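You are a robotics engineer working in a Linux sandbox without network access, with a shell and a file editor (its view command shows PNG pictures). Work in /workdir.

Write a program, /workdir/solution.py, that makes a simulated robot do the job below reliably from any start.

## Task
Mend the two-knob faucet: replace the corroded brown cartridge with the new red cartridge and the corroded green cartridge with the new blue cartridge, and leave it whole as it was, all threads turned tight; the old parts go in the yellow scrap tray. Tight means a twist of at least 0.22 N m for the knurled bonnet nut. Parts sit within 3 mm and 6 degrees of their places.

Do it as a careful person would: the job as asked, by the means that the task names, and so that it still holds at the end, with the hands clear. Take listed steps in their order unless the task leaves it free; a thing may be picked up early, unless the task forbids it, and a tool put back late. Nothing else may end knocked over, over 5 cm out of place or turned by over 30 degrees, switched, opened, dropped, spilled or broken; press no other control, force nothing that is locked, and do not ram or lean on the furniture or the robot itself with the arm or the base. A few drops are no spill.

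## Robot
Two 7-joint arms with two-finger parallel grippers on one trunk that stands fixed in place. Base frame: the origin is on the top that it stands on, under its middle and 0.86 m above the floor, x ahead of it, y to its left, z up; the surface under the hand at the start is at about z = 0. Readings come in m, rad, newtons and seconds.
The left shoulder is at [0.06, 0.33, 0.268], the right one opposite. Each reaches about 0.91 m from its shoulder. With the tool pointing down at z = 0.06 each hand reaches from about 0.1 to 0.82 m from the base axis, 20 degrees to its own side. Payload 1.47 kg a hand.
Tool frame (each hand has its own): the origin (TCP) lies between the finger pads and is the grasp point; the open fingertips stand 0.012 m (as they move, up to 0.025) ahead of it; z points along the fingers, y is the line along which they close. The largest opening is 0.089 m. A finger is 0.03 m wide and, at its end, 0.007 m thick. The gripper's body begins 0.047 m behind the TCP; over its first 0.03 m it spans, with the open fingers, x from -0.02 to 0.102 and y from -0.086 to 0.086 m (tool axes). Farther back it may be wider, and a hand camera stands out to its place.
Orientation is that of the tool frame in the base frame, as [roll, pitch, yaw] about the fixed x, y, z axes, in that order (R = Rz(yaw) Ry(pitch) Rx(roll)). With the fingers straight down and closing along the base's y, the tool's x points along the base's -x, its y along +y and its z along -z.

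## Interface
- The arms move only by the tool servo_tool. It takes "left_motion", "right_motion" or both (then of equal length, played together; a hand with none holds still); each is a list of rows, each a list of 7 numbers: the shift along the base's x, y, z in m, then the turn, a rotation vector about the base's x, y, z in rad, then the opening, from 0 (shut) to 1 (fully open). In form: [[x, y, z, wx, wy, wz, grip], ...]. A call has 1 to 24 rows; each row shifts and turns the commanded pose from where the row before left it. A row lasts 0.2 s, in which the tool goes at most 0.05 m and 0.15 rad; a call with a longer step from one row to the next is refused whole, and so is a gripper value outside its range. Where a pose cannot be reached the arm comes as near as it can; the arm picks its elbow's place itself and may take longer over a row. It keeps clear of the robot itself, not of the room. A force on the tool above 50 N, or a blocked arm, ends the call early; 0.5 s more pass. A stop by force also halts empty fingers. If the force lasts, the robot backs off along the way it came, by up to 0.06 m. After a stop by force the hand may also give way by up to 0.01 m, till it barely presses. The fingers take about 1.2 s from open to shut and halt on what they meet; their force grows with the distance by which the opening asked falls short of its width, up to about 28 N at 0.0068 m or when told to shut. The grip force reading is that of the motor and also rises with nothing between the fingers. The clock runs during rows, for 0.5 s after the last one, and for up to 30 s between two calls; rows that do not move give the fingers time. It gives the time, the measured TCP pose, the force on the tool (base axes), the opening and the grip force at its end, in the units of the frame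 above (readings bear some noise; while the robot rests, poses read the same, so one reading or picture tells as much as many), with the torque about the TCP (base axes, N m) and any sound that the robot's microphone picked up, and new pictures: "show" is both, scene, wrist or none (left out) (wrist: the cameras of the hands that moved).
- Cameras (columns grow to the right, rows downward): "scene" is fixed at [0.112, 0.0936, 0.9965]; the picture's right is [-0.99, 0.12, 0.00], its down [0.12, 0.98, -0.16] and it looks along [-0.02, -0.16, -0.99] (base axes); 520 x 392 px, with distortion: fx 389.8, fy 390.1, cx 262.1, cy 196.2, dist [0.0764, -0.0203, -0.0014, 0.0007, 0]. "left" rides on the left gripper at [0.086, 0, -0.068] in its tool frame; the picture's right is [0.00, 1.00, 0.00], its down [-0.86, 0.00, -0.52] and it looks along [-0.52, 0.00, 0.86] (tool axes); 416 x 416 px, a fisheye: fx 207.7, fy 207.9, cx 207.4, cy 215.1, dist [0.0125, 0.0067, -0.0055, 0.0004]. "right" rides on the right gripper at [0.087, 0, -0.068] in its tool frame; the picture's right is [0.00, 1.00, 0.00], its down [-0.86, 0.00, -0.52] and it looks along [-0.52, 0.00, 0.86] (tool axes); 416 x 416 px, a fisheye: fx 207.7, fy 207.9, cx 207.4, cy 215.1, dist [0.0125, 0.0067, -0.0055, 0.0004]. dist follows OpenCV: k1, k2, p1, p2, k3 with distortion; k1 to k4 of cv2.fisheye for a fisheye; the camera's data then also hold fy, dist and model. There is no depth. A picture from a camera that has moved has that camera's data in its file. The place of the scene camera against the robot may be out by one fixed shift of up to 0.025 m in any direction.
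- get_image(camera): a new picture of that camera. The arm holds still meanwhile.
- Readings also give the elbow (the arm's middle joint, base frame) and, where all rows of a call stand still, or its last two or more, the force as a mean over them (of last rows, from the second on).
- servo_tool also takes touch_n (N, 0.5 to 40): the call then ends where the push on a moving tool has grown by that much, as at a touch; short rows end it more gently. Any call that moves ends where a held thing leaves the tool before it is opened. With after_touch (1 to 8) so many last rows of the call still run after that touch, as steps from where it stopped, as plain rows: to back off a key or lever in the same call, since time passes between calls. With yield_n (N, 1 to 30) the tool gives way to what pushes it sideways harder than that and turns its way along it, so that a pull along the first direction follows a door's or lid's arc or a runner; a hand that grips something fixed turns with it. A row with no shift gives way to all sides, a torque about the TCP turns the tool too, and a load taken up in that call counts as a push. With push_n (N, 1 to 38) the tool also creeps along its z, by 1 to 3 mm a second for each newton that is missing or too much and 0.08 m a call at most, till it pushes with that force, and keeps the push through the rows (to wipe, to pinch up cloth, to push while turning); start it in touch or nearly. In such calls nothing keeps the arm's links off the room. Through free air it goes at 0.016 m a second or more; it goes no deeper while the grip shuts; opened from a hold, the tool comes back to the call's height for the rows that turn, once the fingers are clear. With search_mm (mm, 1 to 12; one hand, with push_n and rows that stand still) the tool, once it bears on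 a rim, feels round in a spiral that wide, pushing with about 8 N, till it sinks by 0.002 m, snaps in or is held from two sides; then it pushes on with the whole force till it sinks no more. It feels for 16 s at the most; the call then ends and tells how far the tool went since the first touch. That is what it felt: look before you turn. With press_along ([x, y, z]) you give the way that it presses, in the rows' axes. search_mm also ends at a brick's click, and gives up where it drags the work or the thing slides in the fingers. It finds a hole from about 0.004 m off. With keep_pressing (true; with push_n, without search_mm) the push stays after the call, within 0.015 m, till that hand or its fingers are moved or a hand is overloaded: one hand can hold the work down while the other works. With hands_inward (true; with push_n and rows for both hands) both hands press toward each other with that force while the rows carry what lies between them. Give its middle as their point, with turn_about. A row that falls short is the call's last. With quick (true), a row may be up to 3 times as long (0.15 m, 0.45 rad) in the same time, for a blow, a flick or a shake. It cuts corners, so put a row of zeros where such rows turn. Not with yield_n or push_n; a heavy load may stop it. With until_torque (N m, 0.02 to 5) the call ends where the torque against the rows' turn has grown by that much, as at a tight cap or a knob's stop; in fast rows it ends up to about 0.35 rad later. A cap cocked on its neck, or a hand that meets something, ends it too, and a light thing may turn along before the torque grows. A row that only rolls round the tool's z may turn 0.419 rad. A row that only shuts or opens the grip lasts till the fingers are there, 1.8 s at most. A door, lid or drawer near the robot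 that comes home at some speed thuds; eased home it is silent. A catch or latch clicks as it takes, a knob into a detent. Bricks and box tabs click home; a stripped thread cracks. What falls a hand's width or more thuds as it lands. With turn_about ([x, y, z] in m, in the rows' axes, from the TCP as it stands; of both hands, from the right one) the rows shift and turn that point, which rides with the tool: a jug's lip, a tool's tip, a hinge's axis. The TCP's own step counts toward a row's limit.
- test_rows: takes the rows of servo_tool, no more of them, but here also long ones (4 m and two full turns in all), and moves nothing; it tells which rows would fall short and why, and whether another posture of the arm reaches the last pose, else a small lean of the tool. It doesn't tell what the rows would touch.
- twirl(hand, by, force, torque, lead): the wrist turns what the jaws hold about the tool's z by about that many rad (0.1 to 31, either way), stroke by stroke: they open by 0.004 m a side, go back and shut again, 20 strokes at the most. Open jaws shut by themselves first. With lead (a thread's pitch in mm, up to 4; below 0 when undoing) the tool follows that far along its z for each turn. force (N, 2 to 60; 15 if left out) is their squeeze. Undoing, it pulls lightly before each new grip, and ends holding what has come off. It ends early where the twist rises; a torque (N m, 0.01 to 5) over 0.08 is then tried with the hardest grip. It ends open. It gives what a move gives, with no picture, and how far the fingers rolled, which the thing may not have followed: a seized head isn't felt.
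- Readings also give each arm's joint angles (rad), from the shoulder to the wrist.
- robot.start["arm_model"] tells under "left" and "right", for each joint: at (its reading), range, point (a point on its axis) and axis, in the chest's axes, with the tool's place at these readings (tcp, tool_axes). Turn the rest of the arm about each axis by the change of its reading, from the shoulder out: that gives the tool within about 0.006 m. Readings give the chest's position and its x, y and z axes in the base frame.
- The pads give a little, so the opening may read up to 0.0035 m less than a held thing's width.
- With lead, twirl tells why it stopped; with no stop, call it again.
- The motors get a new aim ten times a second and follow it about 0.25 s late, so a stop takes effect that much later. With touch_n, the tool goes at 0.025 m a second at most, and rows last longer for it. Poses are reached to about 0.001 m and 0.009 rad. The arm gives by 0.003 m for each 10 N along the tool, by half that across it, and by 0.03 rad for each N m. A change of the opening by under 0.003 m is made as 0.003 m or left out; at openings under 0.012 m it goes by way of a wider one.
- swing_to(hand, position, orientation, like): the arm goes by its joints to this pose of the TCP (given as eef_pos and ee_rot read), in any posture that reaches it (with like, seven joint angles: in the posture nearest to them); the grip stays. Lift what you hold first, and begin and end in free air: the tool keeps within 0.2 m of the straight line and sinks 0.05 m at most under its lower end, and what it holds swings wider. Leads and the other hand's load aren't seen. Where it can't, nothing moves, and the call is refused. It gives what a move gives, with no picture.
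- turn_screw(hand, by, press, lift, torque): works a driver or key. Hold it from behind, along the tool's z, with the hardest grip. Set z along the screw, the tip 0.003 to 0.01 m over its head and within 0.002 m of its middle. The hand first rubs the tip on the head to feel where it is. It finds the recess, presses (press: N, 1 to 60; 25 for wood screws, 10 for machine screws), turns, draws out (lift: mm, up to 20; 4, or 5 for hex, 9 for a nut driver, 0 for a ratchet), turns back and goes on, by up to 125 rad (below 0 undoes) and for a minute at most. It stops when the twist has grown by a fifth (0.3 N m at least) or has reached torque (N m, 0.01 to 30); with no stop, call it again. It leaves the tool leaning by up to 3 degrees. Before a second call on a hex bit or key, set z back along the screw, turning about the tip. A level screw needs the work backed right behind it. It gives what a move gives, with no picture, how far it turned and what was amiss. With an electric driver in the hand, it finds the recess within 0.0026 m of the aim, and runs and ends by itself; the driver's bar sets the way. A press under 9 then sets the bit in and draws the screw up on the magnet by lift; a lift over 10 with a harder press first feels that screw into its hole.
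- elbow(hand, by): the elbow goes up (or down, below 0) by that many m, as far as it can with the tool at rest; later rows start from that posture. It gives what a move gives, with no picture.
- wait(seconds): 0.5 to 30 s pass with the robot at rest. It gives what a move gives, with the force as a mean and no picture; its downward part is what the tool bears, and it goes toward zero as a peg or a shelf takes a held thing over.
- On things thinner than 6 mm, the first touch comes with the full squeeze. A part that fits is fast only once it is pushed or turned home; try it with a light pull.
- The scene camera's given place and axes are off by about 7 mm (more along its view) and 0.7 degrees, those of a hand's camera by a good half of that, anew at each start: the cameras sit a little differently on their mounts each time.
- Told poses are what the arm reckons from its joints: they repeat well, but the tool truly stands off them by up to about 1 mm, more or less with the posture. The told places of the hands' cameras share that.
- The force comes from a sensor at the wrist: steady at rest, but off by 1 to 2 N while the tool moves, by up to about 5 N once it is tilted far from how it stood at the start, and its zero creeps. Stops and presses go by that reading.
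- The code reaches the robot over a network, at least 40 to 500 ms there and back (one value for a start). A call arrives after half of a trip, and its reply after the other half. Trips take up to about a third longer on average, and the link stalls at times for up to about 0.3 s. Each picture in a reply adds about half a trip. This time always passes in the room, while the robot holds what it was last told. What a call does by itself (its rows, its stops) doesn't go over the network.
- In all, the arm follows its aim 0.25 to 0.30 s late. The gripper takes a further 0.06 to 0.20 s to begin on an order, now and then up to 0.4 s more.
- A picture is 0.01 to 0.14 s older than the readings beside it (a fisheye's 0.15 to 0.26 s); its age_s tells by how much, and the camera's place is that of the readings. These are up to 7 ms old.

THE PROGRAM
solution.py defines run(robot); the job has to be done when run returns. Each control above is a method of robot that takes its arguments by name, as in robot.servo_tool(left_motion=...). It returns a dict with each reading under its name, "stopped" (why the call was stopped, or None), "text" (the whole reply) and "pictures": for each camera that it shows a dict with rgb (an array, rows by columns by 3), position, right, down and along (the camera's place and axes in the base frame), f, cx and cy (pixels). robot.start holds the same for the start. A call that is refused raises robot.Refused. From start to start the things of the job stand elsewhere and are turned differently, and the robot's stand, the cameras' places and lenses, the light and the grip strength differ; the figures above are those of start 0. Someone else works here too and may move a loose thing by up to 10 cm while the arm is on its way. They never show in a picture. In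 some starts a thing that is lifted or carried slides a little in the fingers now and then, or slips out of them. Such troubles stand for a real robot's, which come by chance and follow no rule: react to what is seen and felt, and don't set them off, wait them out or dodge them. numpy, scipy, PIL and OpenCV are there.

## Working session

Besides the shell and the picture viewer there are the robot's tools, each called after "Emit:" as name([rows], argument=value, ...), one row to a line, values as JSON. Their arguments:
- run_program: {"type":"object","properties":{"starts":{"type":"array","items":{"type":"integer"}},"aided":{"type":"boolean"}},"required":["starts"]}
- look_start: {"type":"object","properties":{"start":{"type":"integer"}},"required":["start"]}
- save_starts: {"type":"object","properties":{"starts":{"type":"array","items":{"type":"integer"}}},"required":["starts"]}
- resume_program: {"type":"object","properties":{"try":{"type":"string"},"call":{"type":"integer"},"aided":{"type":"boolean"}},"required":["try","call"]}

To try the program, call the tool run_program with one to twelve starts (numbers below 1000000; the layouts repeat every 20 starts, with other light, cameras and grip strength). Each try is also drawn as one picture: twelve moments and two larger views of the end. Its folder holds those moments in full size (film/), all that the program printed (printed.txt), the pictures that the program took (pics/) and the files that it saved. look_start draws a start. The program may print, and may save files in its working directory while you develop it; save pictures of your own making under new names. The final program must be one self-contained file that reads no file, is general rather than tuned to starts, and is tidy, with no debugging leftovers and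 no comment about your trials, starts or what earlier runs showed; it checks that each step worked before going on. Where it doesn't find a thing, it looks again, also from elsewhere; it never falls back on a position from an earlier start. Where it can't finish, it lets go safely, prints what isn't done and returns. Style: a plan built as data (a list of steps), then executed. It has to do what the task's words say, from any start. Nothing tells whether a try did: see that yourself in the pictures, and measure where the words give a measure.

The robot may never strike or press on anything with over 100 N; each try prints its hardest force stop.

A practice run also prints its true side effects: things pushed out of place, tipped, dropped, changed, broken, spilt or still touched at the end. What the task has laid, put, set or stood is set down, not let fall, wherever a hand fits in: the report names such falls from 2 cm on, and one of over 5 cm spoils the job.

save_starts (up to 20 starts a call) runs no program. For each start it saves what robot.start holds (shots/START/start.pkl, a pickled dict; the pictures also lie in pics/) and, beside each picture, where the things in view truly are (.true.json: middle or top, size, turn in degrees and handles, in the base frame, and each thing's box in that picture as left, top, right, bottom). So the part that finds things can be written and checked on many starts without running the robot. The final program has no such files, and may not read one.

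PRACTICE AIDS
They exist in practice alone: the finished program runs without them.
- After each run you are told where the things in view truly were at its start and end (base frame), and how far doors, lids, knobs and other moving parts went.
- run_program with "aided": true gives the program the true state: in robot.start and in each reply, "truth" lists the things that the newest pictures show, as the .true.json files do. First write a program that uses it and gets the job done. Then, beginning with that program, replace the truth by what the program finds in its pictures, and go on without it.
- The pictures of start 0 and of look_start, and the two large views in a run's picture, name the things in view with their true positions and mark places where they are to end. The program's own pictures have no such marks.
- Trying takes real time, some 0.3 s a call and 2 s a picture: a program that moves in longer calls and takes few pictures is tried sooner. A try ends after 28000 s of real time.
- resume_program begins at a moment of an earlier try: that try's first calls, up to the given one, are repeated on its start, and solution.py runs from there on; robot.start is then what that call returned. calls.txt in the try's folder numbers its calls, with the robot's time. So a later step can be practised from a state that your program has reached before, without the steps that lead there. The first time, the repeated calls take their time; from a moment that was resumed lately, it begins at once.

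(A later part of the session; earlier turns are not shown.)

Emit:
resume_program(try="025_start41", call=614, aided=true)

```text
start 41: the program ran to its end; ended at 923 s after 107 calls; force stops 0; side effects: none; picture: runs/028_start41/film.png
truly, at the start (base frame, m): new red cartridge middle [0.185, -0.2, 0.03], turned -44.0 degrees; new blue cartridge middle [0.147, -0.135, 0.01], turned 90.0 degrees; chrome spout cover middle [0.301, 0.07, 0.096], turned -90.0 degrees; red faucet knob middle [0.335, 0.121, 0.106], turned -90.0 degrees; blue faucet knob middle [0.335, 0.019, 0.106], turned -90.0 degrees; scrap top [0.345, 0.278, 0.016], turned -90.0 degrees; yellow scrap tray middle [0.345, 0.278, 0.023], turned -90.0 degrees; shaker start key middle [0.46, 0.115, 0.035], slid to -0.0 (shut 0.0, open 0.003); shaker cradle middle [0.505, 0.098, 0.049], turned to -0.0 degrees (shut 0.0, open 8.0); faucet body middle [0.335, 0.07, 0.045], turned -90.0 degrees; battery charger middle [0.543, 0.25, 0.024], turned -90.0 degrees; brush washer key middle [0.46, -0.07, 0.038], slid to -0.0 (shut 0.0, open 0.003); nail lamp timer key middle [0.498, 0.488, 0.086], slid to -0.0 (shut 0.0, open 0.003); polish shaker middle [0.498, 0.09, 0.03], turned -90.0 degrees; rechargeable battery middle [0.536, 0.054, 0.058], turned 0.0 degrees; faucet repair board middle [0.295, 0.07, 0.02], turned -90.0 degrees
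truly, at the end (base frame, m): new red cartridge middle [0.333, 0.125, 0.082], turned -44.0 degrees; new blue cartridge middle [0.232, -0.006, 0.042], turned -90.0 degrees; chrome spout cover middle [0.31, -0.225, 0.052], turned -180.0 degrees; knurled bonnet nut middle [0.334, 0.125, 0.075], turned 123.0 degrees; knurled bonnet nut middle [0.231, 0.243, 0.021], turned 23.0 degrees; red faucet knob middle [0.23, 0.154, 0.028], turned -60.0 degrees; blue faucet knob middle [0.34, -0.098, 0.028], turned -90.0 degrees; corroded brown cartridge middle [0.355, 0.255, 0.046], turned -60.0 degrees; corroded green cartridge middle [0.354, 0.307, 0.046], turned -152.0 degrees; scrap top [0.344, 0.281, 0.016], turned -90.0 degrees; yellow scrap tray middle [0.344, 0.281, 0.023], turned -90.0 degrees; gel nail swatch middle [0.272, 0.41, 0.004], turned 0.0 degrees; charger switch middle [0.515, 0.29, 0.027], turned to -0.0 degrees (shut 0.0, open 50.0); gel nail swatch middle [0.272, 0.47, 0.004], turned 0.0 degrees; battery charger middle [0.543, 0.25, 0.024], turned -90.0 degrees; nail lamp middle [0.483, 0.46, 0.042], turned -90.0 degrees
truly, parts that move: shaker start key slides from 0 (shut) to 3 (open) mm: -0 at the start, -0 to -0 on the way, -0 at the end; shaker cradle turns from 0 (shut) to 8 (open) degrees: -0 at the start, -0 to -0 on the way, -0 at the end; brush washer key slides from 0 (shut) to 3 (open) mm: -0 at the start, -0 to -0 on the way, -0 at the end; nail lamp timer key slides from 0 (shut) to 3 (open) mm: -0 at the start, -0 to -0 on the way, -0 at the end; charger switch turns from 0 (shut) to 50 (open) degrees: -0 at the start, -0 to -0 on the way, -0 at the end
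insert blue cartridge: the right hand did not get through: out of reach
insert blue cartridge: the right hand did not get through: out of reach
insert blue cartridge: the right hand did not get through: out of reach
insert blue cartridge: the right hand did not get through: out of reach
insert blue cartridge: the right hand did not get through: out of reach
insert blue cartridge: the right hand did not get through: out of reach
insert blue cartridge: the right hand did not get through: out of reach
withdraw : the right hand did not get through: out of reach
withdraw : the right hand did not get through: out of reach
withdraw : the right hand did not get through: out of reach
withdraw : the right hand did not get through: out of reach
withdraw : the right hand did not get through: out of reach
withdraw : the right hand did not get through: out of reach
withdraw : the right hand did not get through: out of reach
Not done: insert blue cartridge; screw_on blue nut; fit_cover cover; fit_knob red knob; fit_knob blue knob; sight_faucet; withdraw
```

```bash
cd /workdir && W=330 dev/L 028_start41 | head -60
```

```text
===== ('scrap', 'green cartridge') calls 614 t 855.5 real 21:49:14
> scrap green cartridge
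  > park tray
  > sight_faucet 
     #616 r t858 7 [0.3554 0.1345 0.1899] j7 -2.36 F [-0.3, 0.4, -0.4] Tz 0.01 g 0.0516 
     view 1 
     #620 r t861 5 [0.3548 0.0149 0.1896] j7 -2.27 F [-0.6, 0.4, -0.3] Tz 0.0 g 0.0516 
     view 2 
  < sight_faucet [0.3357 0.0746 -0. ] yaw 0.012 ERR [1.7 1.6] ty -89.0
  > take_hold green cartridge 
     #623 r t864 1 [0.3548 0.0152 0.1897] j7 -2.27 F [-0.5, 0.4, -0.3] Tz 0.01 g 0.0308 
     #625 r t865 3 [0.3361 0.0233 0.1518] j7 -2.29 F [-0.4, 0.7, -0.4] Tz 0.01 g 0.0308 
    > lower_around right green cartridge 
       #626 r t866 1 [0.3361 0.0232 0.152] j7 -2.28 F [-0.3, 0.2, -0.4] Tz 0.01 g 0.0308 
       #627 r t868 1 {'touch_n': 5} [0.3363 0.0231 0.1067] j7 -2.38 F [-0.2, 0.4, -0.4] Tz 0.01 g 0.0308 
       #628 r t869 1 [0.3363 0.0238 0.1069] j7 -2.38 F [-0.4, 0.4, -0.5] Tz 0.01 g 0.0308 
     #629 r t870 1 [0.3362 0.023 0.1065] j7 -2.38 F [-0.4, -2.2, -0.2] Tz 0.0 g 0.0149 
  > draw right 
     #643 r SLIDE 0.034 13 [0.3362 0.023 0.1065] -> [0.336 0.0279 0.1421] g 0.0152 107:-9/2 110:-7/2 113:-8/3 114:-10/2 115:-12/0 121:-5/4 124:-6/2 125:-7/2 127:-8/2 128:-12/1 131:-12/1 136:-1/0 139:-1/0 142:-1/0
     test: right hand FS: row 5, 6, 7 (row 5: the arm would meet the other arm; short by 0.018 m and 0.0 rad; another posture of the arm reaches the last pose)
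     test: right hand FS: row 6, 7, 8 (row 6: the arm would meet the other arm; short by 0.018 m and 0.0 rad; another posture of the arm reaches the last pose)
     test: right hand FS: row 6, 7, 8 (row 6: the arm would meet the other arm; short by 0.018 m and 0.0 rad; another posture of the arm reaches the last pose)
     test: right hand FS: row 5, 6, 7, 8 (row 5: the arm would meet the other arm; short by 0.018 m and 0.0 rad; another posture of the arm reaches the last pose)
   noway right [0.3316 0.3089 0.151] wrist [0.3316 0.309 0.401] x [-1. 0. 0.]
     test: right hand FS: row 5, 6 (row 5: the arm would meet the other arm; short by 0.004 m and 0.0 rad; another posture of the arm reaches the last pose)
     test: right hand FS: row 6, 7, 8 (row 6: the arm would meet the other arm; short by 0.004 m and 0.0 rad; another posture of the arm reaches the last pose)
     test: right hand FS: row 6, 7 (row 6: the arm would meet the other arm; short by 0.004 m and 0.0 rad; another posture of the arm reaches the last pose)
     test: right hand FS: row 5, 6, 7 (row 5: the arm would meet the other arm; short by 0.004 m and 0.0 rad; another posture of the arm reaches the last pose)
   noway right [0.3556 0.3093 0.151] wrist [0.3556 0.3094 0.401] x [-1. 0. 0.]
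     test: right hand FS: row 5, 6, 7 (row 5: the arm would meet the other arm; short by 0.018 m and 0.07 rad; another posture of the arm reaches the last pose)
     test: right hand FS: row 6, 7, 8 (row 6: the arm would meet the other arm; short by 0.018 m and 0.07 rad; another posture of the arm reaches the last pose)
     test: right hand FS: row 10, 11 (row 10: the arm would meet the other arm; short by 0.018 m and 0.0 rad; another posture of the arm reaches the last pose)
     test: right hand FS: row 5, 6, 7, 8, 9, 10, 11 (row 5: the arm would meet the other arm; short by 0.018 m and 0.0 rad; another posture of the arm reaches the last pose)
   noway right [0.3317 0.309 0.151] wrist [0.3317 0.309 0.401] x [-0.5 0.9 0.]
   #657 r t888 11 [0.3547 0.305 0.1507] j7 -1.19 F [-0.3, 0.3, -0.7] Tz 0.01 g 0.0152 ['right hand out of reach, approached as far as the arm can: row 10 (row 10: the arm would meet the other arm; short by 0.004 m and 0.017 rad)']
  > confirm right tray
     view 3 HELD green cartridge [0.355 0.305 0.126] tilt 0 ERR [0.9 0. 1.1] tt 1 ty -149.0
  < confirm (True, 'q 0.70', '[0.343 0.281 0.023] tilt 0 ERR [-1. 0.2 0.] tt 0 ty -90.0')
  > set_down right 
     #660 r t890 2 [0.3559 0.3085 0.0916] j7 -1.16 F [-0.4, 0.9, -0.5] Tz 0.0 g 0.0149 
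     #661 r t892 1 {'touch_n': 2.5} [0.3559 0.3088 0.072] j7 -1.15 F [-0.5, 0.6, -0.1] Tz 0.01 g 0.0149 TOUCH 
     #662 r t893 1 [0.3551 0.3078 0.0719] j7 -1.16 F [-0.4, 0.5, -0.7] Tz 0.0 g 0.0308 
     #663 r t894 3 [0.3557 0.3083 0.1173] j7 -1.14 F [-0.1, 0.7, -0.7] Tz 0.0 g 0.0308 
  > confirm right green cartridge
     view 4 
  < confirm (True, 'q 0.53', '[0.356 0.307 0.046] tilt 0 ERR [1.8 -0.1 0.] tt 0 ty -152.0')
===== ('insert', 'blue cartridge') calls 665 t 895.2 real 21:50:10
> insert blue cartridge
  > stand_up blue cartridge
    > park blue cartridge
  > bring blue cartridge 
    > park blue cartridge
    > sight_faucet 
         test: right hand FS: row 1 (row 1: the arm would meet the other arm; short by 0.005 m and 0.0 rad; another posture of the arm reaches the last pose)
       #668 r t896 13 [0.3559 0.3081 0.1172] j7 -1.14 F [-0.4, 0.3, -0.9] Tz 0.02 g 0.0308 ['right hand out of reach, approached as far as the arm can: row 2 (row 2: the arm would meet the other arm; short by 0.005 m and 0.0 rad)']
       TROUBLE the right hand did not get through: out of reach
     TROUBLE the right hand did not get through: out of reach
   TROUBLE the right hand did not get through: out of reach
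> back_off 
   #669 r t897 4 [0.3558 0.3081 0.1172] j7 -1.14 F [-0.2, 0.3, -0.6] Tz 0.01 g 0.0308 ['right hand out of reach, approached as far as the arm can: row 1 (row 1: the arm would meet the other arm; short by 0.016 m and 0.0 rad)']
```

```bash
cd /workdir && python3 - <<'E'
import cv2,numpy as np,glob
ims=[cv2.imread(glob.glob(f'/workdir/shots/{n}/pics/*scene*.png')[0]) for n in (3,4)]
f=cv2.imread('/workdir/runs/025_start49/film/'+sorted(__import__('os').listdir('/workdir/runs/025_start49/film'))[-1]); print(f.shape)
top=cv2.resize(np.hstack(ims),None,fx=1.4,fy=1.4); f=cv2.resize(f,(top.shape[1]//2,top.shape[1]//2*f.shape[0]//f.shape[1]))
g=cv2.imread('/workdir/runs/025_start49/film/'+sorted(__import__('os').listdir('/workdir/runs/025_start49/film'))[3]); g=cv2.resize(g,f.shape[1::-1])
cv2.imwrite('/workdir/dev/m.png',np.vstack([top,np.hstack([f,g])]))
E
```

```text
(400, 640, 3)
```

View /workdir/dev/m.png

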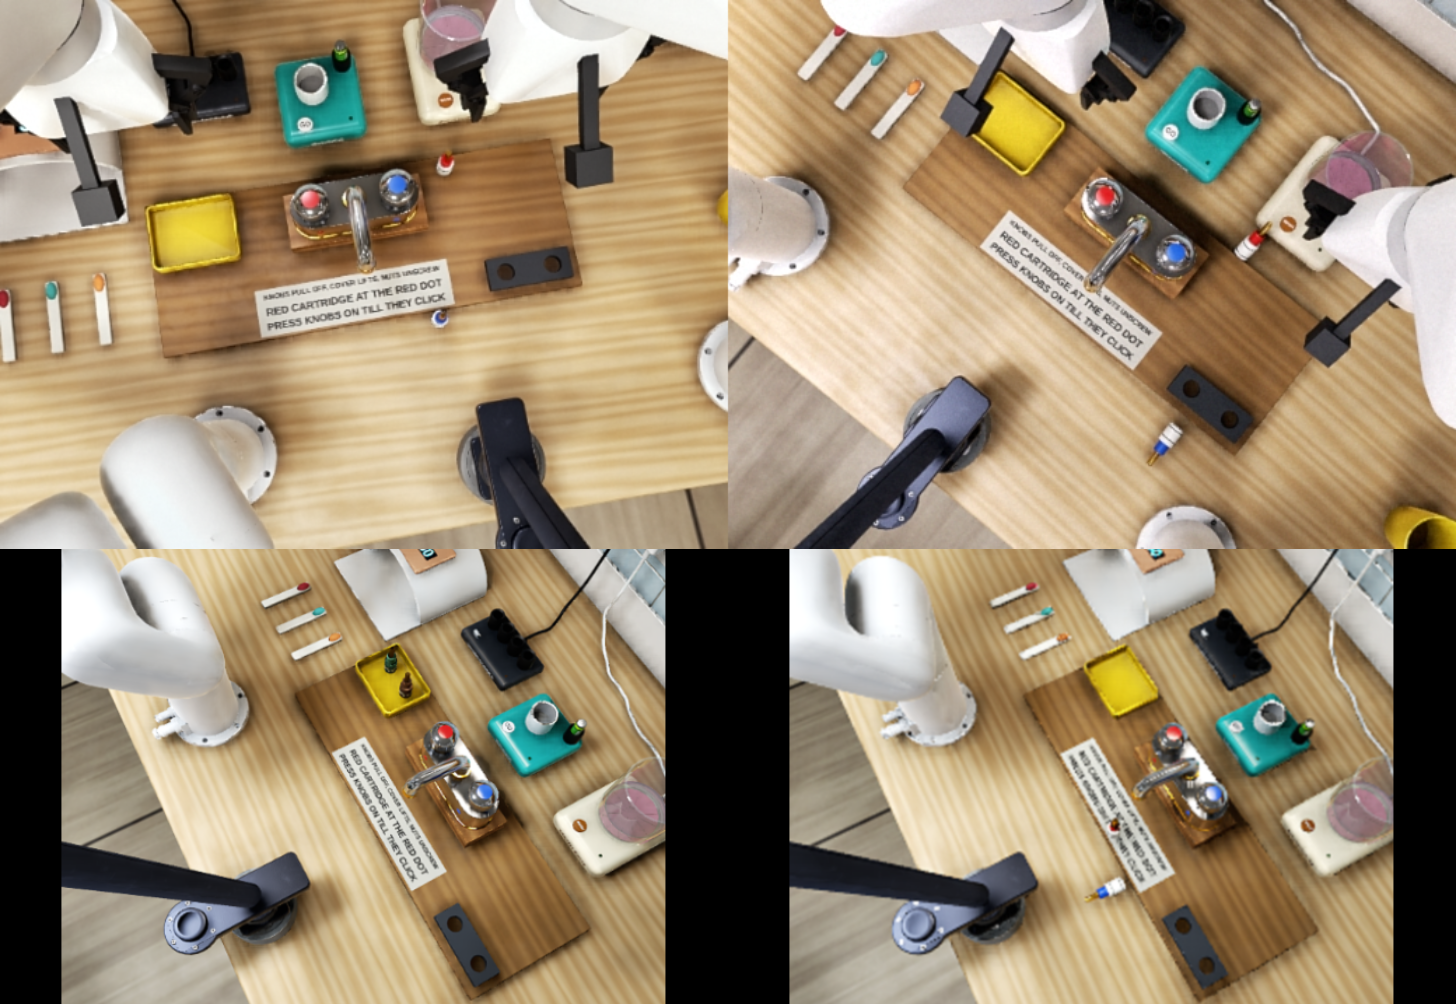

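```bash
cd /workdir && wc -l src/* && cat src/1_core* src/2_view*
```

```text
  306 src/1_core.py
  133 src/2_view.py
  117 src/3_things.py
  154 src/4_motion.py
  263 src/5_find.py
  215 src/6_handle.py
  302 src/7_job.py
 1490 total
"""Mend a two-knob faucet: swap both cartridges and put everything back together."""
import heapq
import math
from collections import namedtuple
from contextlib import suppress

import cv2
import numpy as np
from scipy.optimize import least_squares, minimize
from scipy.spatial.transform import Rotation

FULL_GAP = 0.0887
STIFFNESS = 2400        # N for each m that the arm gives across the tool
AHEAD, LEFT, UP = np.eye(3)
DOWN = np.diag([-1.0, 1.0, -1.0])       # fingers down, closing along y, camera towards the robot


class Trouble(Exception):
    """A step did not work."""


class NoWay(Trouble):
    """No hand can get to a pose."""


class Stuck(Trouble):
    """A part does not come off its seat."""


# ---------------------------------------------------------------- geometry

def vec(*values):
    return np.array(values, float)


def unit(v):
    return np.asarray(v, float) / np.linalg.norm(v)


def turn(axis, angle):
    """The rotation matrix about a unit axis."""
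    x, y, z = axis
    k = np.array([[0, -z, y], [z, 0, -x], [-y, x, 0]], float)
    return np.eye(3) + math.sin(angle) * k + (1 - math.cos(angle)) * (k @ k)


def rotvec(matrix):
    return Rotation.from_matrix(matrix).as_rotvec()


def spun(vector):
    return Rotation.from_rotvec(vector).as_matrix()


def angle_between(one, other):
    return math.acos(np.clip((np.trace(one @ other.T) - 1) / 2, -1, 1))


def down(yaw):
    """Fingers straight down, turned by yaw about the vertical."""
    return turn(UP, yaw) @ DOWN


def levelled(rot):
    """The fingers-down axes nearest to these."""
    return down(math.atan2(-rot[0, 1], rot[1, 1]))


def around(count):
    return np.linspace(-math.pi, math.pi, count, endpoint=False)


def at_height(point, z):
    return vec(point[0], point[1], z)


def apart(one, other):
    """The level distance between two points."""
    return math.hypot(one[0] - other[0], one[1] - other[1])


class Pose(namedtuple("Pose", "pos rot")):
    """A place and axes."""

    def __call__(self, points):
        return np.asarray(points, float) @ self.rot.T + self.pos

    def __matmul__(self, other):
        return Pose(self(other.pos), self.rot @ other.rot)

    def inverse(self):
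        return Pose(-self.pos @ self.rot, self.rot.T)

    def raised(self, by):
        return Pose(self.pos + by * UP, self.rot)

    @property
    def tilt(self):
        return math.acos(np.clip(self.rot[2, 2], -1, 1))


def upright(pos, yaw=0.0):
    return Pose(np.array(pos, float), turn(UP, yaw))


def drum(radius, low, high, x=0.0, y=0.0):
    """Points on the rims of an upright cylinder."""
    return np.array([(x + radius * math.cos(a), y + radius * math.sin(a), z) for z in {low, high} for a in around(20)])


def block(*spans, pitch=0.015):
    """A lattice of points that fills a box, given by its spans along x, y and z."""
    steps = [np.linspace(low, high, math.ceil(abs(high - low) / pitch) + 1) for low, high in spans]
    return np.stack(np.meshgrid(*steps), -1).reshape(-1, 3)


# ---------------------------------------------------------------- kinematics

class Chain:
    """Forward and inverse kinematics of one arm."""

    def __init__(self, model, chest):
        self.at = np.array(model["at"])
        self.low, self.high = np.array(model["range"]).T
        self.points = np.array(model["point"]) + chest
        self.axes = np.array([unit(a) for a in model["axis"]])
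        self.tcp = np.array(model["tcp"]) + chest
        self.rot = Rotation.from_matrix(np.array(model["tool_axes"]).T).as_matrix()

    def forward(self, q):
        """The tool's pose, and each joint's point and axis."""
        rot, shift = np.eye(3), np.zeros(3)
        points, axes = np.empty((7, 3)), np.empty((7, 3))
        for i in range(7):
            points[i], axes[i] = rot @ self.points[i] + shift, rot @ self.axes[i]
            step = turn(axes[i], q[i] - self.at[i])
            rot, shift = step @ rot, step @ (shift - points[i]) + points[i]
        return Pose(rot @ self.tcp + shift, rot @ self.rot), points, axes

    def solve(self, pose, q, rounds):
        """Joint angles near q that give this pose, or None."""
        for _ in range(rounds):
            now, points, axes = self.forward(q)
            error = np.concatenate([pose.pos - now.pos, 0.25 * rotvec(pose.rot @ now.rot.T)])
            size = np.linalg.norm(error)
            if size < 1e-3:
                return q
            jac = np.vstack([np.cross(axes, now.pos - points).T, 0.25 * axes.T])
            step = jac.T @ np.linalg.solve(jac @ jac.T + 2e-4 * np.eye(6), error * min(1.0, 0.12 / size))
            q = np.clip(q + step, self.low + 0.04, self.high - 0.04)
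        return None

    def margin(self, q):
        """How far the joints are from their stops."""
        return float(np.min(np.minimum(q - self.low, self.high - q)))

    def posture(self, pose):
        """The plain elbow-up posture for a pose, or None."""
        wrist = pose((0, 0, -0.25)) - self.points[0]
        q = vec(math.atan2(wrist[1], wrist[0]) * self.axes[0][2], -0.3, 0, 2.1, 0, 1.3, 0)
        now, _, axes = self.forward(q)
        twist = Rotation.from_matrix(pose.rot @ now.rot.T).as_quat()
        q[6] = (2 * math.atan2(twist[:3] @ axes[6], twist[3]) + math.pi) % math.tau - math.pi
        return self.solve(pose, np.clip(q, self.low + 0.05, self.high - 0.05), rounds=30)


# ---------------------------------------------------------------- the arms

def tip_reach(gap):
    """How far the fingertips stand ahead of the TCP at this opening."""
    return math.sqrt(0.055 ** 2 - (gap / 2 - 0.009) ** 2) - 0.030


HOUSING = np.vstack([block((-0.02, 0.02), (-0.04, 0.04), (-0.047, -0.047)),
                     block((-0.0375, 0.0375), (-0.05, 0.05), (-0.18, -0.062)),
                     block((-0.055, 0.055), (-0.055, 0.055), (-0.31, -0.18), pitch=0.03),
                     block((0.05, 0.102), (-0.016, 0.016), (-0.1, -0.05))])


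def hand_points(gap):
    """Points that fill the hand at this opening, in the tool's axes."""
    widths = ((0.0, 0.007), (0.015, 0.008), (0.03, 0.014), (0.045, 0.028), (0.06, 0.042))
    fingers = [block((-0.015, 0.015), (side * gap / 2, side * (gap / 2 + width)), [tip_reach(gap) - back] * 2)
               for side in (-1, 1) for back, width in widths]
    return np.vstack([HOUSING, *fingers])


class Arm:
    """One arm: its readings, the pose that it was last told, and its moves."""

    def __init__(self, robot, readings, side):
        self.robot, self.readings, self.side = robot, readings, side
        self.sign = 1 if side == "left" else -1
        self.chain = Chain(readings["arm_model"][side], np.array(readings["chest position"]))
        self.aim, self.asked_gap = self.pose, min(self.gap, FULL_GAP)
        self.camera_error, self.camera_gains = np.zeros(6), np.ones(3)
        self.load = self.load_pose = self.load_gap = None
        self.resting = False

    pos = property(lambda self: np.array(self.readings[self.side + "_eef_pos"]))
    rot = property(lambda self: Rotation.from_euler("xyz", self.readings[self.side + "_ee_rot"]).as_matrix())
    pose = property(lambda self: Pose(self.pos, self.rot))
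    force = property(lambda self: np.array(self.readings[self.side + "_wrist_force"]))
    torque = property(lambda self: np.array(self.readings[self.side + "_ft_torque"]))
    gap = property(lambda self: self.readings[self.side + "_finger_gap"])
    joints = property(lambda self: np.array(self.readings[self.side + "_joint angles"]))

    def call(self, control, **arguments):
        reply = getattr(self.robot, control)(**arguments)
        self.readings.update(reply)
        return reply

    def play(self, rows, **options):
        """Run rows of shifts and turns; keep track of the pose that they ask for; stop where the robot does."""
        self.resting = False
        for first in range(0, len(rows), 24):
            part = [[*map(float, row), self.asked_gap / FULL_GAP] for row in rows[first:first + 24]]
            reply = self.call("servo_tool", **{self.side + "_motion": part}, **options)
            ended = reply["stopped"] or "out of reach" in reply["text"]
            for row in np.array(part):
                self.aim = Pose(self.aim.pos + row[:3], spun(row[3:6]) @ self.aim.rot)
            astray = np.linalg.norm(self.pos - self.aim.pos) > 0.006 and np.linalg.norm(self.force) < 3
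            if ended or astray or "yield_n" in options or "push_n" in options:
                self.aim = self.pose
            if ended:
                break
        return reply

    def steps_to(self, poses):
        """The shifts and turns that lead from the pose last told through these."""
        return [np.concatenate([goal.pos - last.pos, rotvec(goal.rot @ last.rot.T)])
                for last, goal in zip([self.aim, *poses], poses)]

    def path(self, poses, step=0.045, **options):
        """Go in straight lines through these poses."""
        rows = []
        for leg in self.steps_to(poses):
            count = max(1, math.ceil(np.linalg.norm(leg[:3]) / step), math.ceil(np.linalg.norm(leg[3:]) / 0.145))
            rows += [leg / count] * count
        return self.play(rows, **options)

    def move(self, pose, **options):
        return self.path([pose], **options)

    def rise(self, by, **options):
        return self.move(self.aim.raised(by), **options)

    def trim(self):
        """Make up for what the tool stands off the pose that it was told."""
        aim = self.aim
        for _ in range(2):
            off = np.concatenate([aim.pos - self.pos, rotvec(aim.rot @ self.rot.T)])
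            if np.linalg.norm(off[:3]) > 0.0005 or np.linalg.norm(off[3:]) > 0.008:
                self.play([0.8 * off])
        self.aim = aim

    def roll(self, angle, rise=0.0, **options):
        """Turn about the vertical with the fingers pointing down."""
        count = max(1, math.ceil(abs(angle) / 0.4))
        return self.play([vec(0, 0, rise, 0, 0, angle) / count] * count, **options)

    def wind_back(self, way):
        """Roll the wrist to where a stroke in this direction has the most room."""
        self.roll(-2.7 * way - self.sign * self.joints[6])

    def stay(self, rows, **options):
        return self.play(np.zeros((rows, 6)), **options)

    def jaws(self, gap, **options):
        self.asked_gap = gap
        return self.stay(1, **options)

    def prepare_jaws(self, gap):
        """Narrow the opening at once, or widen it during the next move."""
        self.asked_gap = gap
        if gap < self.gap - 0.003:
            self.stay(1)

    def slide(self, by, most):
        """Go up or down till there or till the force reaches a limit, and ease off; give what the robot told.

        The arm turns a load along the tool into one across it, which would cock a part in its bore,
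        so it goes in short steps and gives way to the sides at each.
        """
        goal, told = self.pos[2] + by, ""
        for _ in range(40):
            if abs(self.force[2]) > most or (goal - self.pos[2]) * by <= 0:
                break
            told += self.play([vec(*self.force[:2] / STIFFNESS, math.copysign(0.0025, by), 0, 0, 0)])["text"]
        if np.linalg.norm(self.force) > 3:
            self.move(self.pose, step=0.004)
        return told

    def can_pass(self, poses):
        """Ask the robot whether these poses are in reach, one after the other."""
        rows = [[*map(float, leg), self.asked_gap / FULL_GAP] for leg in self.steps_to(poses)]
        try:
            return "fall short" not in self.robot.test_rows(**{self.side + "_motion": rows})["text"]
        except self.robot.Refused:
            return False

    def view(self):
        """A picture from the hand's camera, once the hand is still."""
        self.call("wait", seconds=0.5)
        picture = self.call("get_image", camera=self.side)["pictures"][self.side]
        return View(picture, self.rot, self.camera_error, self.camera_gains)


# ---------------------------------------------------------------- pictures

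def ramp(value, middle, width):
    return np.clip((value - middle) / width, -1, 1)


# From -1 (not at all) to 1 (fully), given red, green and blue as shares of the brightest of them,
# and the pixel's brightness as a share of that of its surroundings.
COLOURS = {
    "red": lambda r, g, b, lit: ramp(r - g - abs(g - b), 0.3, 0.2),
    "blue": lambda r, g, b, lit: ramp(b - np.maximum(r, g), 0.17, 0.2),
    "white": lambda r, g, b, lit: ramp(np.minimum(np.minimum(r, g), b), 0.62, 0.15).clip(-0.4),
    "stem": lambda r, g, b, lit: np.minimum(ramp(b, 0.3, -0.1), ramp(g, 0.4, 0.1)).clip(-0.4),
    "brass": lambda r, g, b, lit: np.maximum(ramp(b + 0.6 * (1 - r), 0.23, -0.07), ramp(g - b, 0.42, 0.08)),
    "yellow": lambda r, g, b, lit: np.minimum(ramp(g - b, 0.44, 0.1), ramp(g - r, -0.35, 0.06)),
    "green": lambda r, g, b, lit: np.minimum(ramp(g - r, 0.03, 0.12), ramp(g - b, 0.14, 0.08)).clip(-0.5),
    "brown": lambda r, g, b, lit: np.minimum(ramp(r - g, 0.29, 0.06), ramp(lit, 0.68, -0.15)).clip(-0.5),
    "dark": lambda r, g, b, lit: ramp(lit, 0.55, -0.25),
}

# A convex piece of a thing: it shows its colour (weight above 0), only hides what is behind it (0),
# or is a border in which the colour must not go on (below 0).
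Mark = namedtuple("Mark", "points colour weight")


class View:
    """A picture from a hand's fisheye camera, whose mounting error is given in the tool's axes."""

    def __init__(self, picture, tool, error=np.zeros(6), gains=np.ones(3)):
        self.picture, self.tool, self.gains = picture, tool, gains
        self.focal, self.middle = vec(picture["f"], picture["fy"]), vec(picture["cx"], picture["cy"])
        self.bend = [*picture["dist"][::-1], 1]
        self.origin = np.array(picture["position"]) + tool @ error[:3]
        self.axes = np.array([picture["right"], picture["down"], picture["along"]]) @ spun(tool @ error[3:]).T
        self.size = np.array(picture["rgb"].shape[1::-1])
        self.maps = {}

    def project(self, points):
        """The pixels of points."""
        local = (points - self.origin) @ self.axes.T
        off = np.hypot(local[..., 0], local[..., 1]) + 1e-9
        angle = np.minimum(np.arctan2(off, local[..., 2]), 1.5)
        return local[..., :2] * (angle * np.polyval(self.bend, angle ** 2) / off)[..., None] * self.focal + self.middle

    def on_level(self, pixel, z):
        """The point at this height, or the points at these heights, that a pixel shows."""
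        plane = (pixel - self.middle) / self.focal
        off = angle = np.linalg.norm(plane) + 1e-9
        for _ in range(5):
            angle = off / np.polyval(self.bend, angle ** 2)
        ray = vec(*(plane / off * math.sin(angle)), math.cos(angle)) @ self.axes
        return self.origin + np.multiply.outer(z - self.origin[2], ray / min(ray[2], -0.05))

    def shows(self, points):
        """Whether points lie in the clear part of the picture, ahead of the fingers."""
        pixels = self.project(points)
        return (np.linalg.norm(pixels - self.middle, axis=-1) < 195) & (pixels[..., 1] < self.middle[1] + 80)

    def sample(self, image, points):
        """The values of an image of this view where it shows the points."""
        pixels = np.clip(np.round(self.project(points)).astype(int), 0, self.size - 1)
        return image[pixels[..., 1], pixels[..., 0]]

    def shade(self, colour):
        """How much each pixel has of a colour."""
        if colour not in self.maps:
            rgb = (self.picture["rgb"] * self.gains).astype(np.float32)
            bright = rgb.max(2)
            lit = bright / (cv2.morphologyEx(bright, cv2.MORPH_CLOSE, np.ones((35, 35), np.uint8)) + 10)
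            trust = 1 if colour == "dark" else np.clip((bright - 22) / 25, 0, 1)
            self.maps[colour] = trust * COLOURS[colour](*np.moveaxis(rgb, 2, 0) / (bright + 10), lit)
        return self.maps[colour]

    def has(self, colour, point, reach):
        """Whether a colour shows within this reach of a point."""
        return self.sample(self.shade(colour), point + reach * block(*[(-0.015, 0.015)] * 3) / 0.015).max() > 0.2

    def blobs(self, colour):
        """The middles and areas of the patches of a colour."""
        _, _, stats, middles = cv2.connectedComponentsWithStats((self.shade(colour) > 0.2).astype(np.uint8))
        return [(middle, area) for middle, area in zip(middles[1:], stats[1:, cv2.CC_STAT_AREA]) if area >= 6]

    def match(self, marks, pose):
        """Paint the marks at a pose, near ones first; give the pixels that bear them out, and all their pixels."""
        free = np.ones(self.size[::-1], np.float32)
        score = area = 0.0
        placed = [(pose(mark.points), mark) for mark in marks]
        placed.sort(key=lambda item: (item[1].weight < 0, np.linalg.norm(item[0].mean(0) - self.origin)))
        for points, mark in placed:
            hull = cv2.convexHull(self.project(points).astype(np.float32))[:, 0]
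            left, top = np.maximum(hull.min(0), 0).astype(int)
            right, bottom = np.minimum(hull.max(0) + 2, self.size).astype(int)
            if len(hull) < 3 or right <= left or bottom <= top:
                continue
            edges = np.roll(hull, -1, 0) - hull
            edges /= np.hypot(*edges.T)[:, None] + 1e-9
            across = edges[:, 1:] * (hull[:, :1] - np.arange(left, right, dtype=np.float32))
            along = edges[:, :1] * (np.arange(top, bottom, dtype=np.float32) - hull[:, 1:])
            window = np.s_[top:bottom, left:right]
            painted = np.clip((across[:, None] + along[:, :, None]).min(0) + 0.5, 0, 1) * free[window]
            free[window] -= painted
            if mark.weight:
                shade = self.shade(mark.colour)[window]
                score += mark.weight * float((painted * (shade if mark.weight > 0 else np.maximum(shade, 0))).sum())
                area += max(mark.weight, 0) * float(painted.sum())
        return score, area

    def quality(self, marks, pose):
        """How well the picture bears out the marks at a pose, from -1 to 1."""
        score, area = self.match(marks, pose)
        return score / (area + 4)


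def score(views, marks, pose):
    return sum(view.match(marks, pose)[0] for view in views)


def fit(views, marks, pose, shifts=(AHEAD, LEFT), turns=()):
    """The pose near this one, shifted along and turned about the given axes, that the views bear out best."""
    pivot = pose(np.vstack([mark.points for mark in marks]).mean(0))
    shifts, turns = np.reshape(shifts, (-1, 3)), np.reshape(turns, (-1, 3))

    def moved(x):
        spin = spun(0.06 * x[len(shifts):] @ turns)
        return Pose(pivot + spin @ (pose.pos - pivot) + 0.002 * x[:len(shifts)] @ shifts, spin @ pose.rot)

    count = len(shifts) + len(turns)
    best = minimize(lambda x: -score(views, marks, moved(x)), np.zeros(count), method="Nelder-Mead",
                    options={"initial_simplex": np.vstack([np.zeros(count), np.eye(count)]),
                             "xatol": 0.03, "fatol": 0.1, "maxfev": 60 * count})
    return moved(best.x)
```

```bash
cd /workdir && cat src/3_things* src/4_motion*
```

```text
# ---------------------------------------------------------------- the things and their measures

VALVE = 0.051           # from the faucet's middle to each valve; the red side is +y, the spout points to -x
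BOARD_TOP = 0.012
TRAY_FLOOR = 0.004
BOARD_TINT = 1.418, 0.553       # the board's red and blue against its green, in white light
SIDES = {"red": 1, "blue": -1}

# solids and marks are given from the foot; seat: the foot's height when fitted; grip: the TCP's place;
# width: what the jaws read when they hold it; opening: how far they open for it.
Kind = namedtuple("Kind", "name solids marks seat grip width opening")


def disc(radius, z, x=0.0, y=0.0):
    return drum(radius, z, z, x, y)


def knob(colour):
    body = drum(0.0205, 0, 0.032)
    marks = [Mark(disc(0.009, 0.032), colour, 1), Mark(body, colour, -0.5)]
    return Kind("knob", [body], marks, 0.09, vec(0, 0, 0.028), 0.0405, 0.056)


def cartridge(colour, corroded):
    collar, body, stem = drum(0.0068, 0.027, 0.041), drum(0.0103, 0, 0.027), drum(0.0038, 0.041, 0.06)
    if corroded:
        marks = [Mark(np.vstack([collar, drum(0.0103, 0.012, 0.027)]), colour, 1), Mark(body, "dark", 0.3),
                 Mark(stem, "dark", 0.5), Mark(drum(0.018, -0.005, 0.05), "dark", -0.5)]
    else:
        marks = [Mark(collar, colour, 1), Mark(body, "white", 0.15), Mark(stem, "stem", 0.4),
                 Mark(drum(0.016, 0.015, 0.05), colour, -0.5)]
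    return Kind("cartridge", [collar, body, stem], marks, 0.0515, vec(0, 0, 0.0555), 0.0148, 0.031)


def nut():
    body = drum(0.018, 0, 0.0162)
    marks = [Mark(body, "brass", 1), Mark(disc(0.008, 0.0162), "brass", 0), Mark(drum(0.024, 0, 0.0162), "brass", -1)]
    return Kind("nut", [body], marks, 0.0655, vec(0, 0, 0.027), 0.0365, 0.052)


def cover():
    solids = [block((-0.0275, 0.0275), (-0.078, 0.078), (0, 0.045)),
              block((-0.096, 0.012), (-0.011, 0.011), (0.055, 0.104))]
    dot = disc(0.0045, 0) @ turn(LEFT, math.pi / 2)
    marks = [Mark(disc(0.0085, 0.045, 0, side * VALVE), "dark", 1) for side in (1, -1)]
    marks += [Mark(dot + (-0.0275, side * 0.0475, 0.024), colour, 1) for colour, side in SIDES.items()]
    return Kind("cover", solids, marks, 0.044, vec(-0.012, 0, 0.091), 0.0207, 0.045)


def tray():
    box = block((-0.0425, 0.0425), (-0.055, 0.055), (0, 0.022))
    marks = [Mark(box, "yellow", 1), Mark(block((-0.06, 0.06), (-0.072, 0.072), (0, 0)), "yellow", -1)]
    return Kind("tray", [box], marks, None, None, None, None)


# The faucet's body on its pedestal, and the board that carries it and the spares' holder.
BOARD = block((-0.14, 0.06), (-0.27, 0.27), (BOARD_TOP, BOARD_TOP))
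FIXTURE = [BOARD, block((-0.036, 0.036), (-0.087, 0.087), (0.045, 0.045)),
           block((-0.006, 0.006), (-VALVE, VALVE), (0.06, 0.06)), disc(0.008, 0.072),
           disc(0.016, 0.076, 0, VALVE), disc(0.016, 0.076, 0, -VALVE),
           block((-0.132, -0.09), (-0.256, -0.152), (0.027, 0.027))]
PLATE_DOTS = [[Mark(disc(0.0045, 0.044, -0.0228, side * VALVE), colour, 1)] for colour, side in SIDES.items()]

# Room that is left to the neighbouring things: low and tall ones behind the board, the wall's shelf, those at each end.
KEEP_OUT = [block((0.1, 0.5), (-0.9, 0.9), (0.045, 0.045)), block((0.145, 0.5), (-0.9, 0.9), (0.19, 0.19)),
            block((0.235, 0.5), (-0.9, 0.9), (1, 1)), block((-0.14, 0.5), (0.29, 0.9), (0.09, 0.09)),
            block((-0.14, 0.5), (-0.9, -0.445), (0.19, 0.19))]
UNSEEN = [block((0, 0.9), (-0.9, 0.9), (0.2, 0.2)), block((0.49, 0.9), (-0.9, 0.9), (1, 1))]
TRUNK = [disc(0.051, 0.085), block((-0.1, 0.05), (-0.032, 0.032), (1, 1)),
         *(disc(radius, z, 0.06, y) for radius, z in ((0.064, 0.015), (0.05, 1)) for y in (0.33, -0.33))]


class Part:
    """A thing of the job; its place is "seat", "bench", "hand", or None when it has to be looked for."""

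    def __init__(self, name, kind, side=0, place=None):
        self.name, self.kind, self.side, self.place = name, kind, side, place
        self.pose = None
        self.views_without = []     # views of the bench from before the part was put on it
        self.balked = None          # the hand that last found no way on with it
        self.points = np.vstack(kind.solids)

    lies = property(lambda self: self.pose.tilt > 0.3)
    width = property(lambda self: 0.0205 if self.lies else self.kind.width)


class Relief:
    """The heights of what stands on the table, on a grid."""
    CELL, CORNER, SIZE = 0.0025, vec(-0.3, -0.9), np.array([480, 720])

    def __init__(self, solids):
        self.grids = {0: np.zeros(self.SIZE[::-1], np.float32)}
        for points in sorted(solids, key=lambda points: points[:, 2].max()):
            cv2.fillConvexPoly(self.grids[0], cv2.convexHull(self.cells(points)), float(points[:, 2].max()))

    def cells(self, points):
        return np.clip(np.round((points[..., :2] - self.CORNER) / self.CELL), 0, self.SIZE - 1).astype(np.int32)

    def under(self, points, margin=0.0):
        """The greatest height within a margin of each point."""
        cells = round(margin / self.CELL)
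        if cells not in self.grids:
            kernel = cv2.getStructuringElement(cv2.MORPH_ELLIPSE, (2 * cells + 1,) * 2)
            self.grids[cells] = cv2.dilate(self.grids[0], kernel)
        index = self.cells(points)
        return self.grids[cells][index[..., 1], index[..., 0]]

    def hides(self, point, eye):
        """Whether something stands in the line of sight."""
        line = point + np.outer(np.arange(0.012, 0.2, 0.004), unit(eye - point))
        return bool(np.any(line[:, 2] < self.under(line)))

    def room(self, points, margin):
        """How far the points stay above what lies within a margin of them."""
        return float((points[:, 2] - self.under(points, margin)).min())


# ---------------------------------------------------------------- moving among the things

Option = namedtuple("Option", "arm pose cost", defaults=[0.0])


class Bench:
    """Knows where the things are, and moves the hands so that they keep clear of them."""

    def __init__(self, robot):
        self.robot, self.readings = robot, dict(robot.start)
        self.arms = [Arm(robot, self.readings, side) for side in ("right", "left")]
        self.faucet, self.keep_out = None, []
        parts = [Part("cover", cover(), 0, "seat"), Part("tray", tray())]
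        for (colour, side), old in zip(SIDES.items(), ("brown", "green")):
            parts += [Part(f"{colour} knob", knob(colour), side, "seat"), Part(f"{colour} nut", nut(), side, "seat"),
                      Part(f"{old} cartridge", cartridge(old, True), side, "seat"),
                      Part(f"{colour} cartridge", cartridge(colour, False), side)]
        self.parts = {part.name: part for part in parts}

    def seat(self, part):
        """The pose of a part when it is fitted."""
        return self.faucet @ upright((0, part.side * VALVE, part.kind.seat))

    def set_faucet(self, pose):
        """Note where the faucet stands; what is fitted to it goes along."""
        self.faucet = pose
        for part in self.parts.values():
            if part.place == "seat":
                part.pose = self.seat(part)

    def set_room(self, pose):
        """Note where the faucet stands at first, and with it the room that is left to its neighbours."""
        self.set_faucet(pose)
        self.keep_out = list(map(pose, KEEP_OUT))

    def solids(self, but=()):
        """The shapes of the faucet and of the parts whose places are known."""
        return [*map(self.faucet, FIXTURE), *(part.pose(solid) for part in self.parts.values() for solid in part.kind.solids
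                                              if part.place in ("seat", "bench") and part not in but)]

    def relief(self, but=()):
        return Relief(TRUNK + (self.keep_out + self.solids(but) if self.faucet else UNSEEN))

    def other(self, arm):
        return self.arms[arm is self.arms[0]]

    def strain(self, arm, pose, hand, relief):
        """How awkward a pose is; infinite where the hand would touch something or the arm cannot take it."""
        points = pose(hand)
        if relief.room(points, 0.0025) < 0.001:
            return math.inf
        posture = arm.chain.posture(pose)
        if posture is None or arm.chain.margin(posture) < 0.1:
            return math.inf
        cramped = sum(relief.room(points, margin) < 0.001 for margin in (0.005, 0.01, 0.015))
        stretched = max(0.0, apart(pose.pos, arm.chain.points[0]) - 0.45)
        crossed = max(0.0, 0.24 - apart(pose((0, 0, -0.25)), self.other(arm).chain.points[0]))
        return 4 * max(0.0, 0.5 - arm.chain.margin(posture)) + 0.5 * cramped + 5 * stretched + 50 * crossed

    def route(self, arm, corners, goal, roll, relief):
        """Poses that lead by way of the corners to the goal, just high enough to pass over everything."""
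        body = hand_points(max(arm.gap, arm.asked_gap))
        if arm.load:
            body = np.vstack([body, arm.load_pose(arm.load.points)])
        start, spin = arm.aim, rotvec(goal.rot @ turn(UP, -roll) @ arm.aim.rot.T)
        sweep = np.linalg.norm(spin + roll * start.rot[:, 2])
        stops = [(start.pos, 0), *zip(corners, (0, 1)), (goal.pos, 1)]
        samples = [(start.pos, 0)]
        for (here, begun), (there, ended) in zip(stops, stops[1:]):
            count = 3 * max(1, math.ceil(apart(here, there) / 0.04), math.ceil((ended - begun) * sweep / 0.135))
            samples += [(here + (there - here) * k / count, begun + (ended - begun) * k / count)
                        for k in range(1, count + 1)]
        poses = [Pose(pos, spun(share * spin) @ start.rot @ turn(UP, share * roll)) for pos, share in samples]
        ends = [min(apart(pose.pos, end.pos) + 0.1 * angle_between(pose.rot, end.rot) for end in (start, goal))
                for pose in poses]
        need = np.array([pose.pos[2] + max(0.0, 0.012 - relief.room(pose(body), min(0.0125, 0.002 + 0.2 * way)))
                         for pose, way in zip(poses, ends)])
        if need.max() > 0.6:
            return None
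        need = np.array([need[max(0, k - 2):k + 3].max() for k in range(0, len(poses), 3)])
        need = np.minimum(np.maximum.accumulate(need), np.maximum.accumulate(need[::-1])[::-1])
        return [Pose(at_height(pose.pos, z), pose.rot) for pose, z in zip(poses[::3], need)] + [goal]

    def travel(self, arm, goal, then=()):
        """Go to a pose from which the poses in then are in reach; False, without a move, where there is no way."""
        posture = arm.chain.posture(goal)
        if posture is None:
            return False
        self.raise_elbow(arm)
        relief, roll = self.relief(), -arm.sign * (posture[6] - arm.joints[6])
        out = [vec(max(pos[0], 0.26), *pos[1:]) for pos in (arm.aim.pos, goal.pos)]
        for corners in ([], out, [out[0], out[0]], [out[1], out[1]]):
            poses = self.route(arm, corners, goal, roll, relief)
            if poses and arm.can_pass([*poses[:-1][::max(2, math.ceil(len(poses) / 18))], goal, *then]):
                self.expect_arrival(arm, arm.path(poses), goal)
                return True
        return False

    def expect_arrival(self, arm, reply, goal):
        self.check_load(arm)
        if np.linalg.norm(arm.pos - goal.pos) > 0.01 or angle_between(arm.rot, goal.rot) > 0.06:
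            raise Trouble(f"the {arm.side} hand did not get through: {reply['stopped'] or 'out of reach'}")

    def check_load(self, arm):
        """Make sure that the hand still holds its part."""
        part = arm.load
        if part and arm.gap < arm.load_gap - 0.004:
            part.pose, part.place, arm.load = arm.pose @ arm.load_pose, None, None
            if apart(part.pose.pos, self.seat(part).pos) < 0.006:
                part.pose, part.place = self.seat(part), "seat"
            raise Trouble(f"the {part.name} slipped out of the fingers")

    def raise_elbow(self, arm):
        """Bring a sunken elbow back up."""
        posture = arm.chain.posture(arm.pose)
        if posture is not None:
            sunk = arm.chain.forward(posture)[1][3, 2] - arm.readings[arm.side + "_elbow"][2]
            if sunk > 0.06:
                with suppress(self.robot.Refused):
                    arm.call("elbow", hand=arm.side, by=float(sunk))

    def reach(self, options, hover=0.0, gap=None, but=()):
        """Bring a hand over the least awkward of these poses, the other hand out of its way; give that option."""
        relief, hand = self.relief(but), hand_points(options[0].arm.gap if gap is None else gap)
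        queue = [(option.cost + 0.15 * angle_between(option.pose.rot, option.arm.aim.rot) + 0.6 * option.arm.resting,
                  index, False) for index, option in enumerate(options)]
        heapq.heapify(queue)
        while queue and queue[0][0] < math.inf:
            cost, index, weighed = heapq.heappop(queue)
            option = options[index]
            if not weighed:
                heapq.heappush(queue, (cost + self.strain(option.arm, option.pose, hand, relief), index, True))
                continue
            self.rest(self.other(option.arm))
            if gap is not None and not option.arm.load:
                option.arm.prepare_jaws(gap)
            if self.travel(option.arm, option.pose.raised(hover), [option.pose]):
                return option
        raise NoWay("no hand finds a way there")

    def rest(self, arm):
        """Take a hand out to its side."""
        arm.resting = arm.resting or any(self.travel(arm, Pose(vec(0.33, arm.sign * 0.44, 0.3), down(arm.sign * yaw)))
                                         for yaw in (1.4, 2.2, -2.6))

    def look(self, pos, yaw=0.0, arms=None):
        """A view from a hand at about this place, turned by about this yaw."""
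        busy = [arm for arm in self.arms if arm.load]
        shifts = ((0, 0, 0), (0, 0, 0.06), (0.08, 0, 0.06), (-0.08, 0, 0.12))
        options = [Option(arm, Pose(pos + shift, down(yaw + off)), abs(off) + 12 * np.linalg.norm(shift))
                   for arm in busy or arms or self.arms for shift in shifts for off in around(8)]
        return self.reach(options).arm.view()
```

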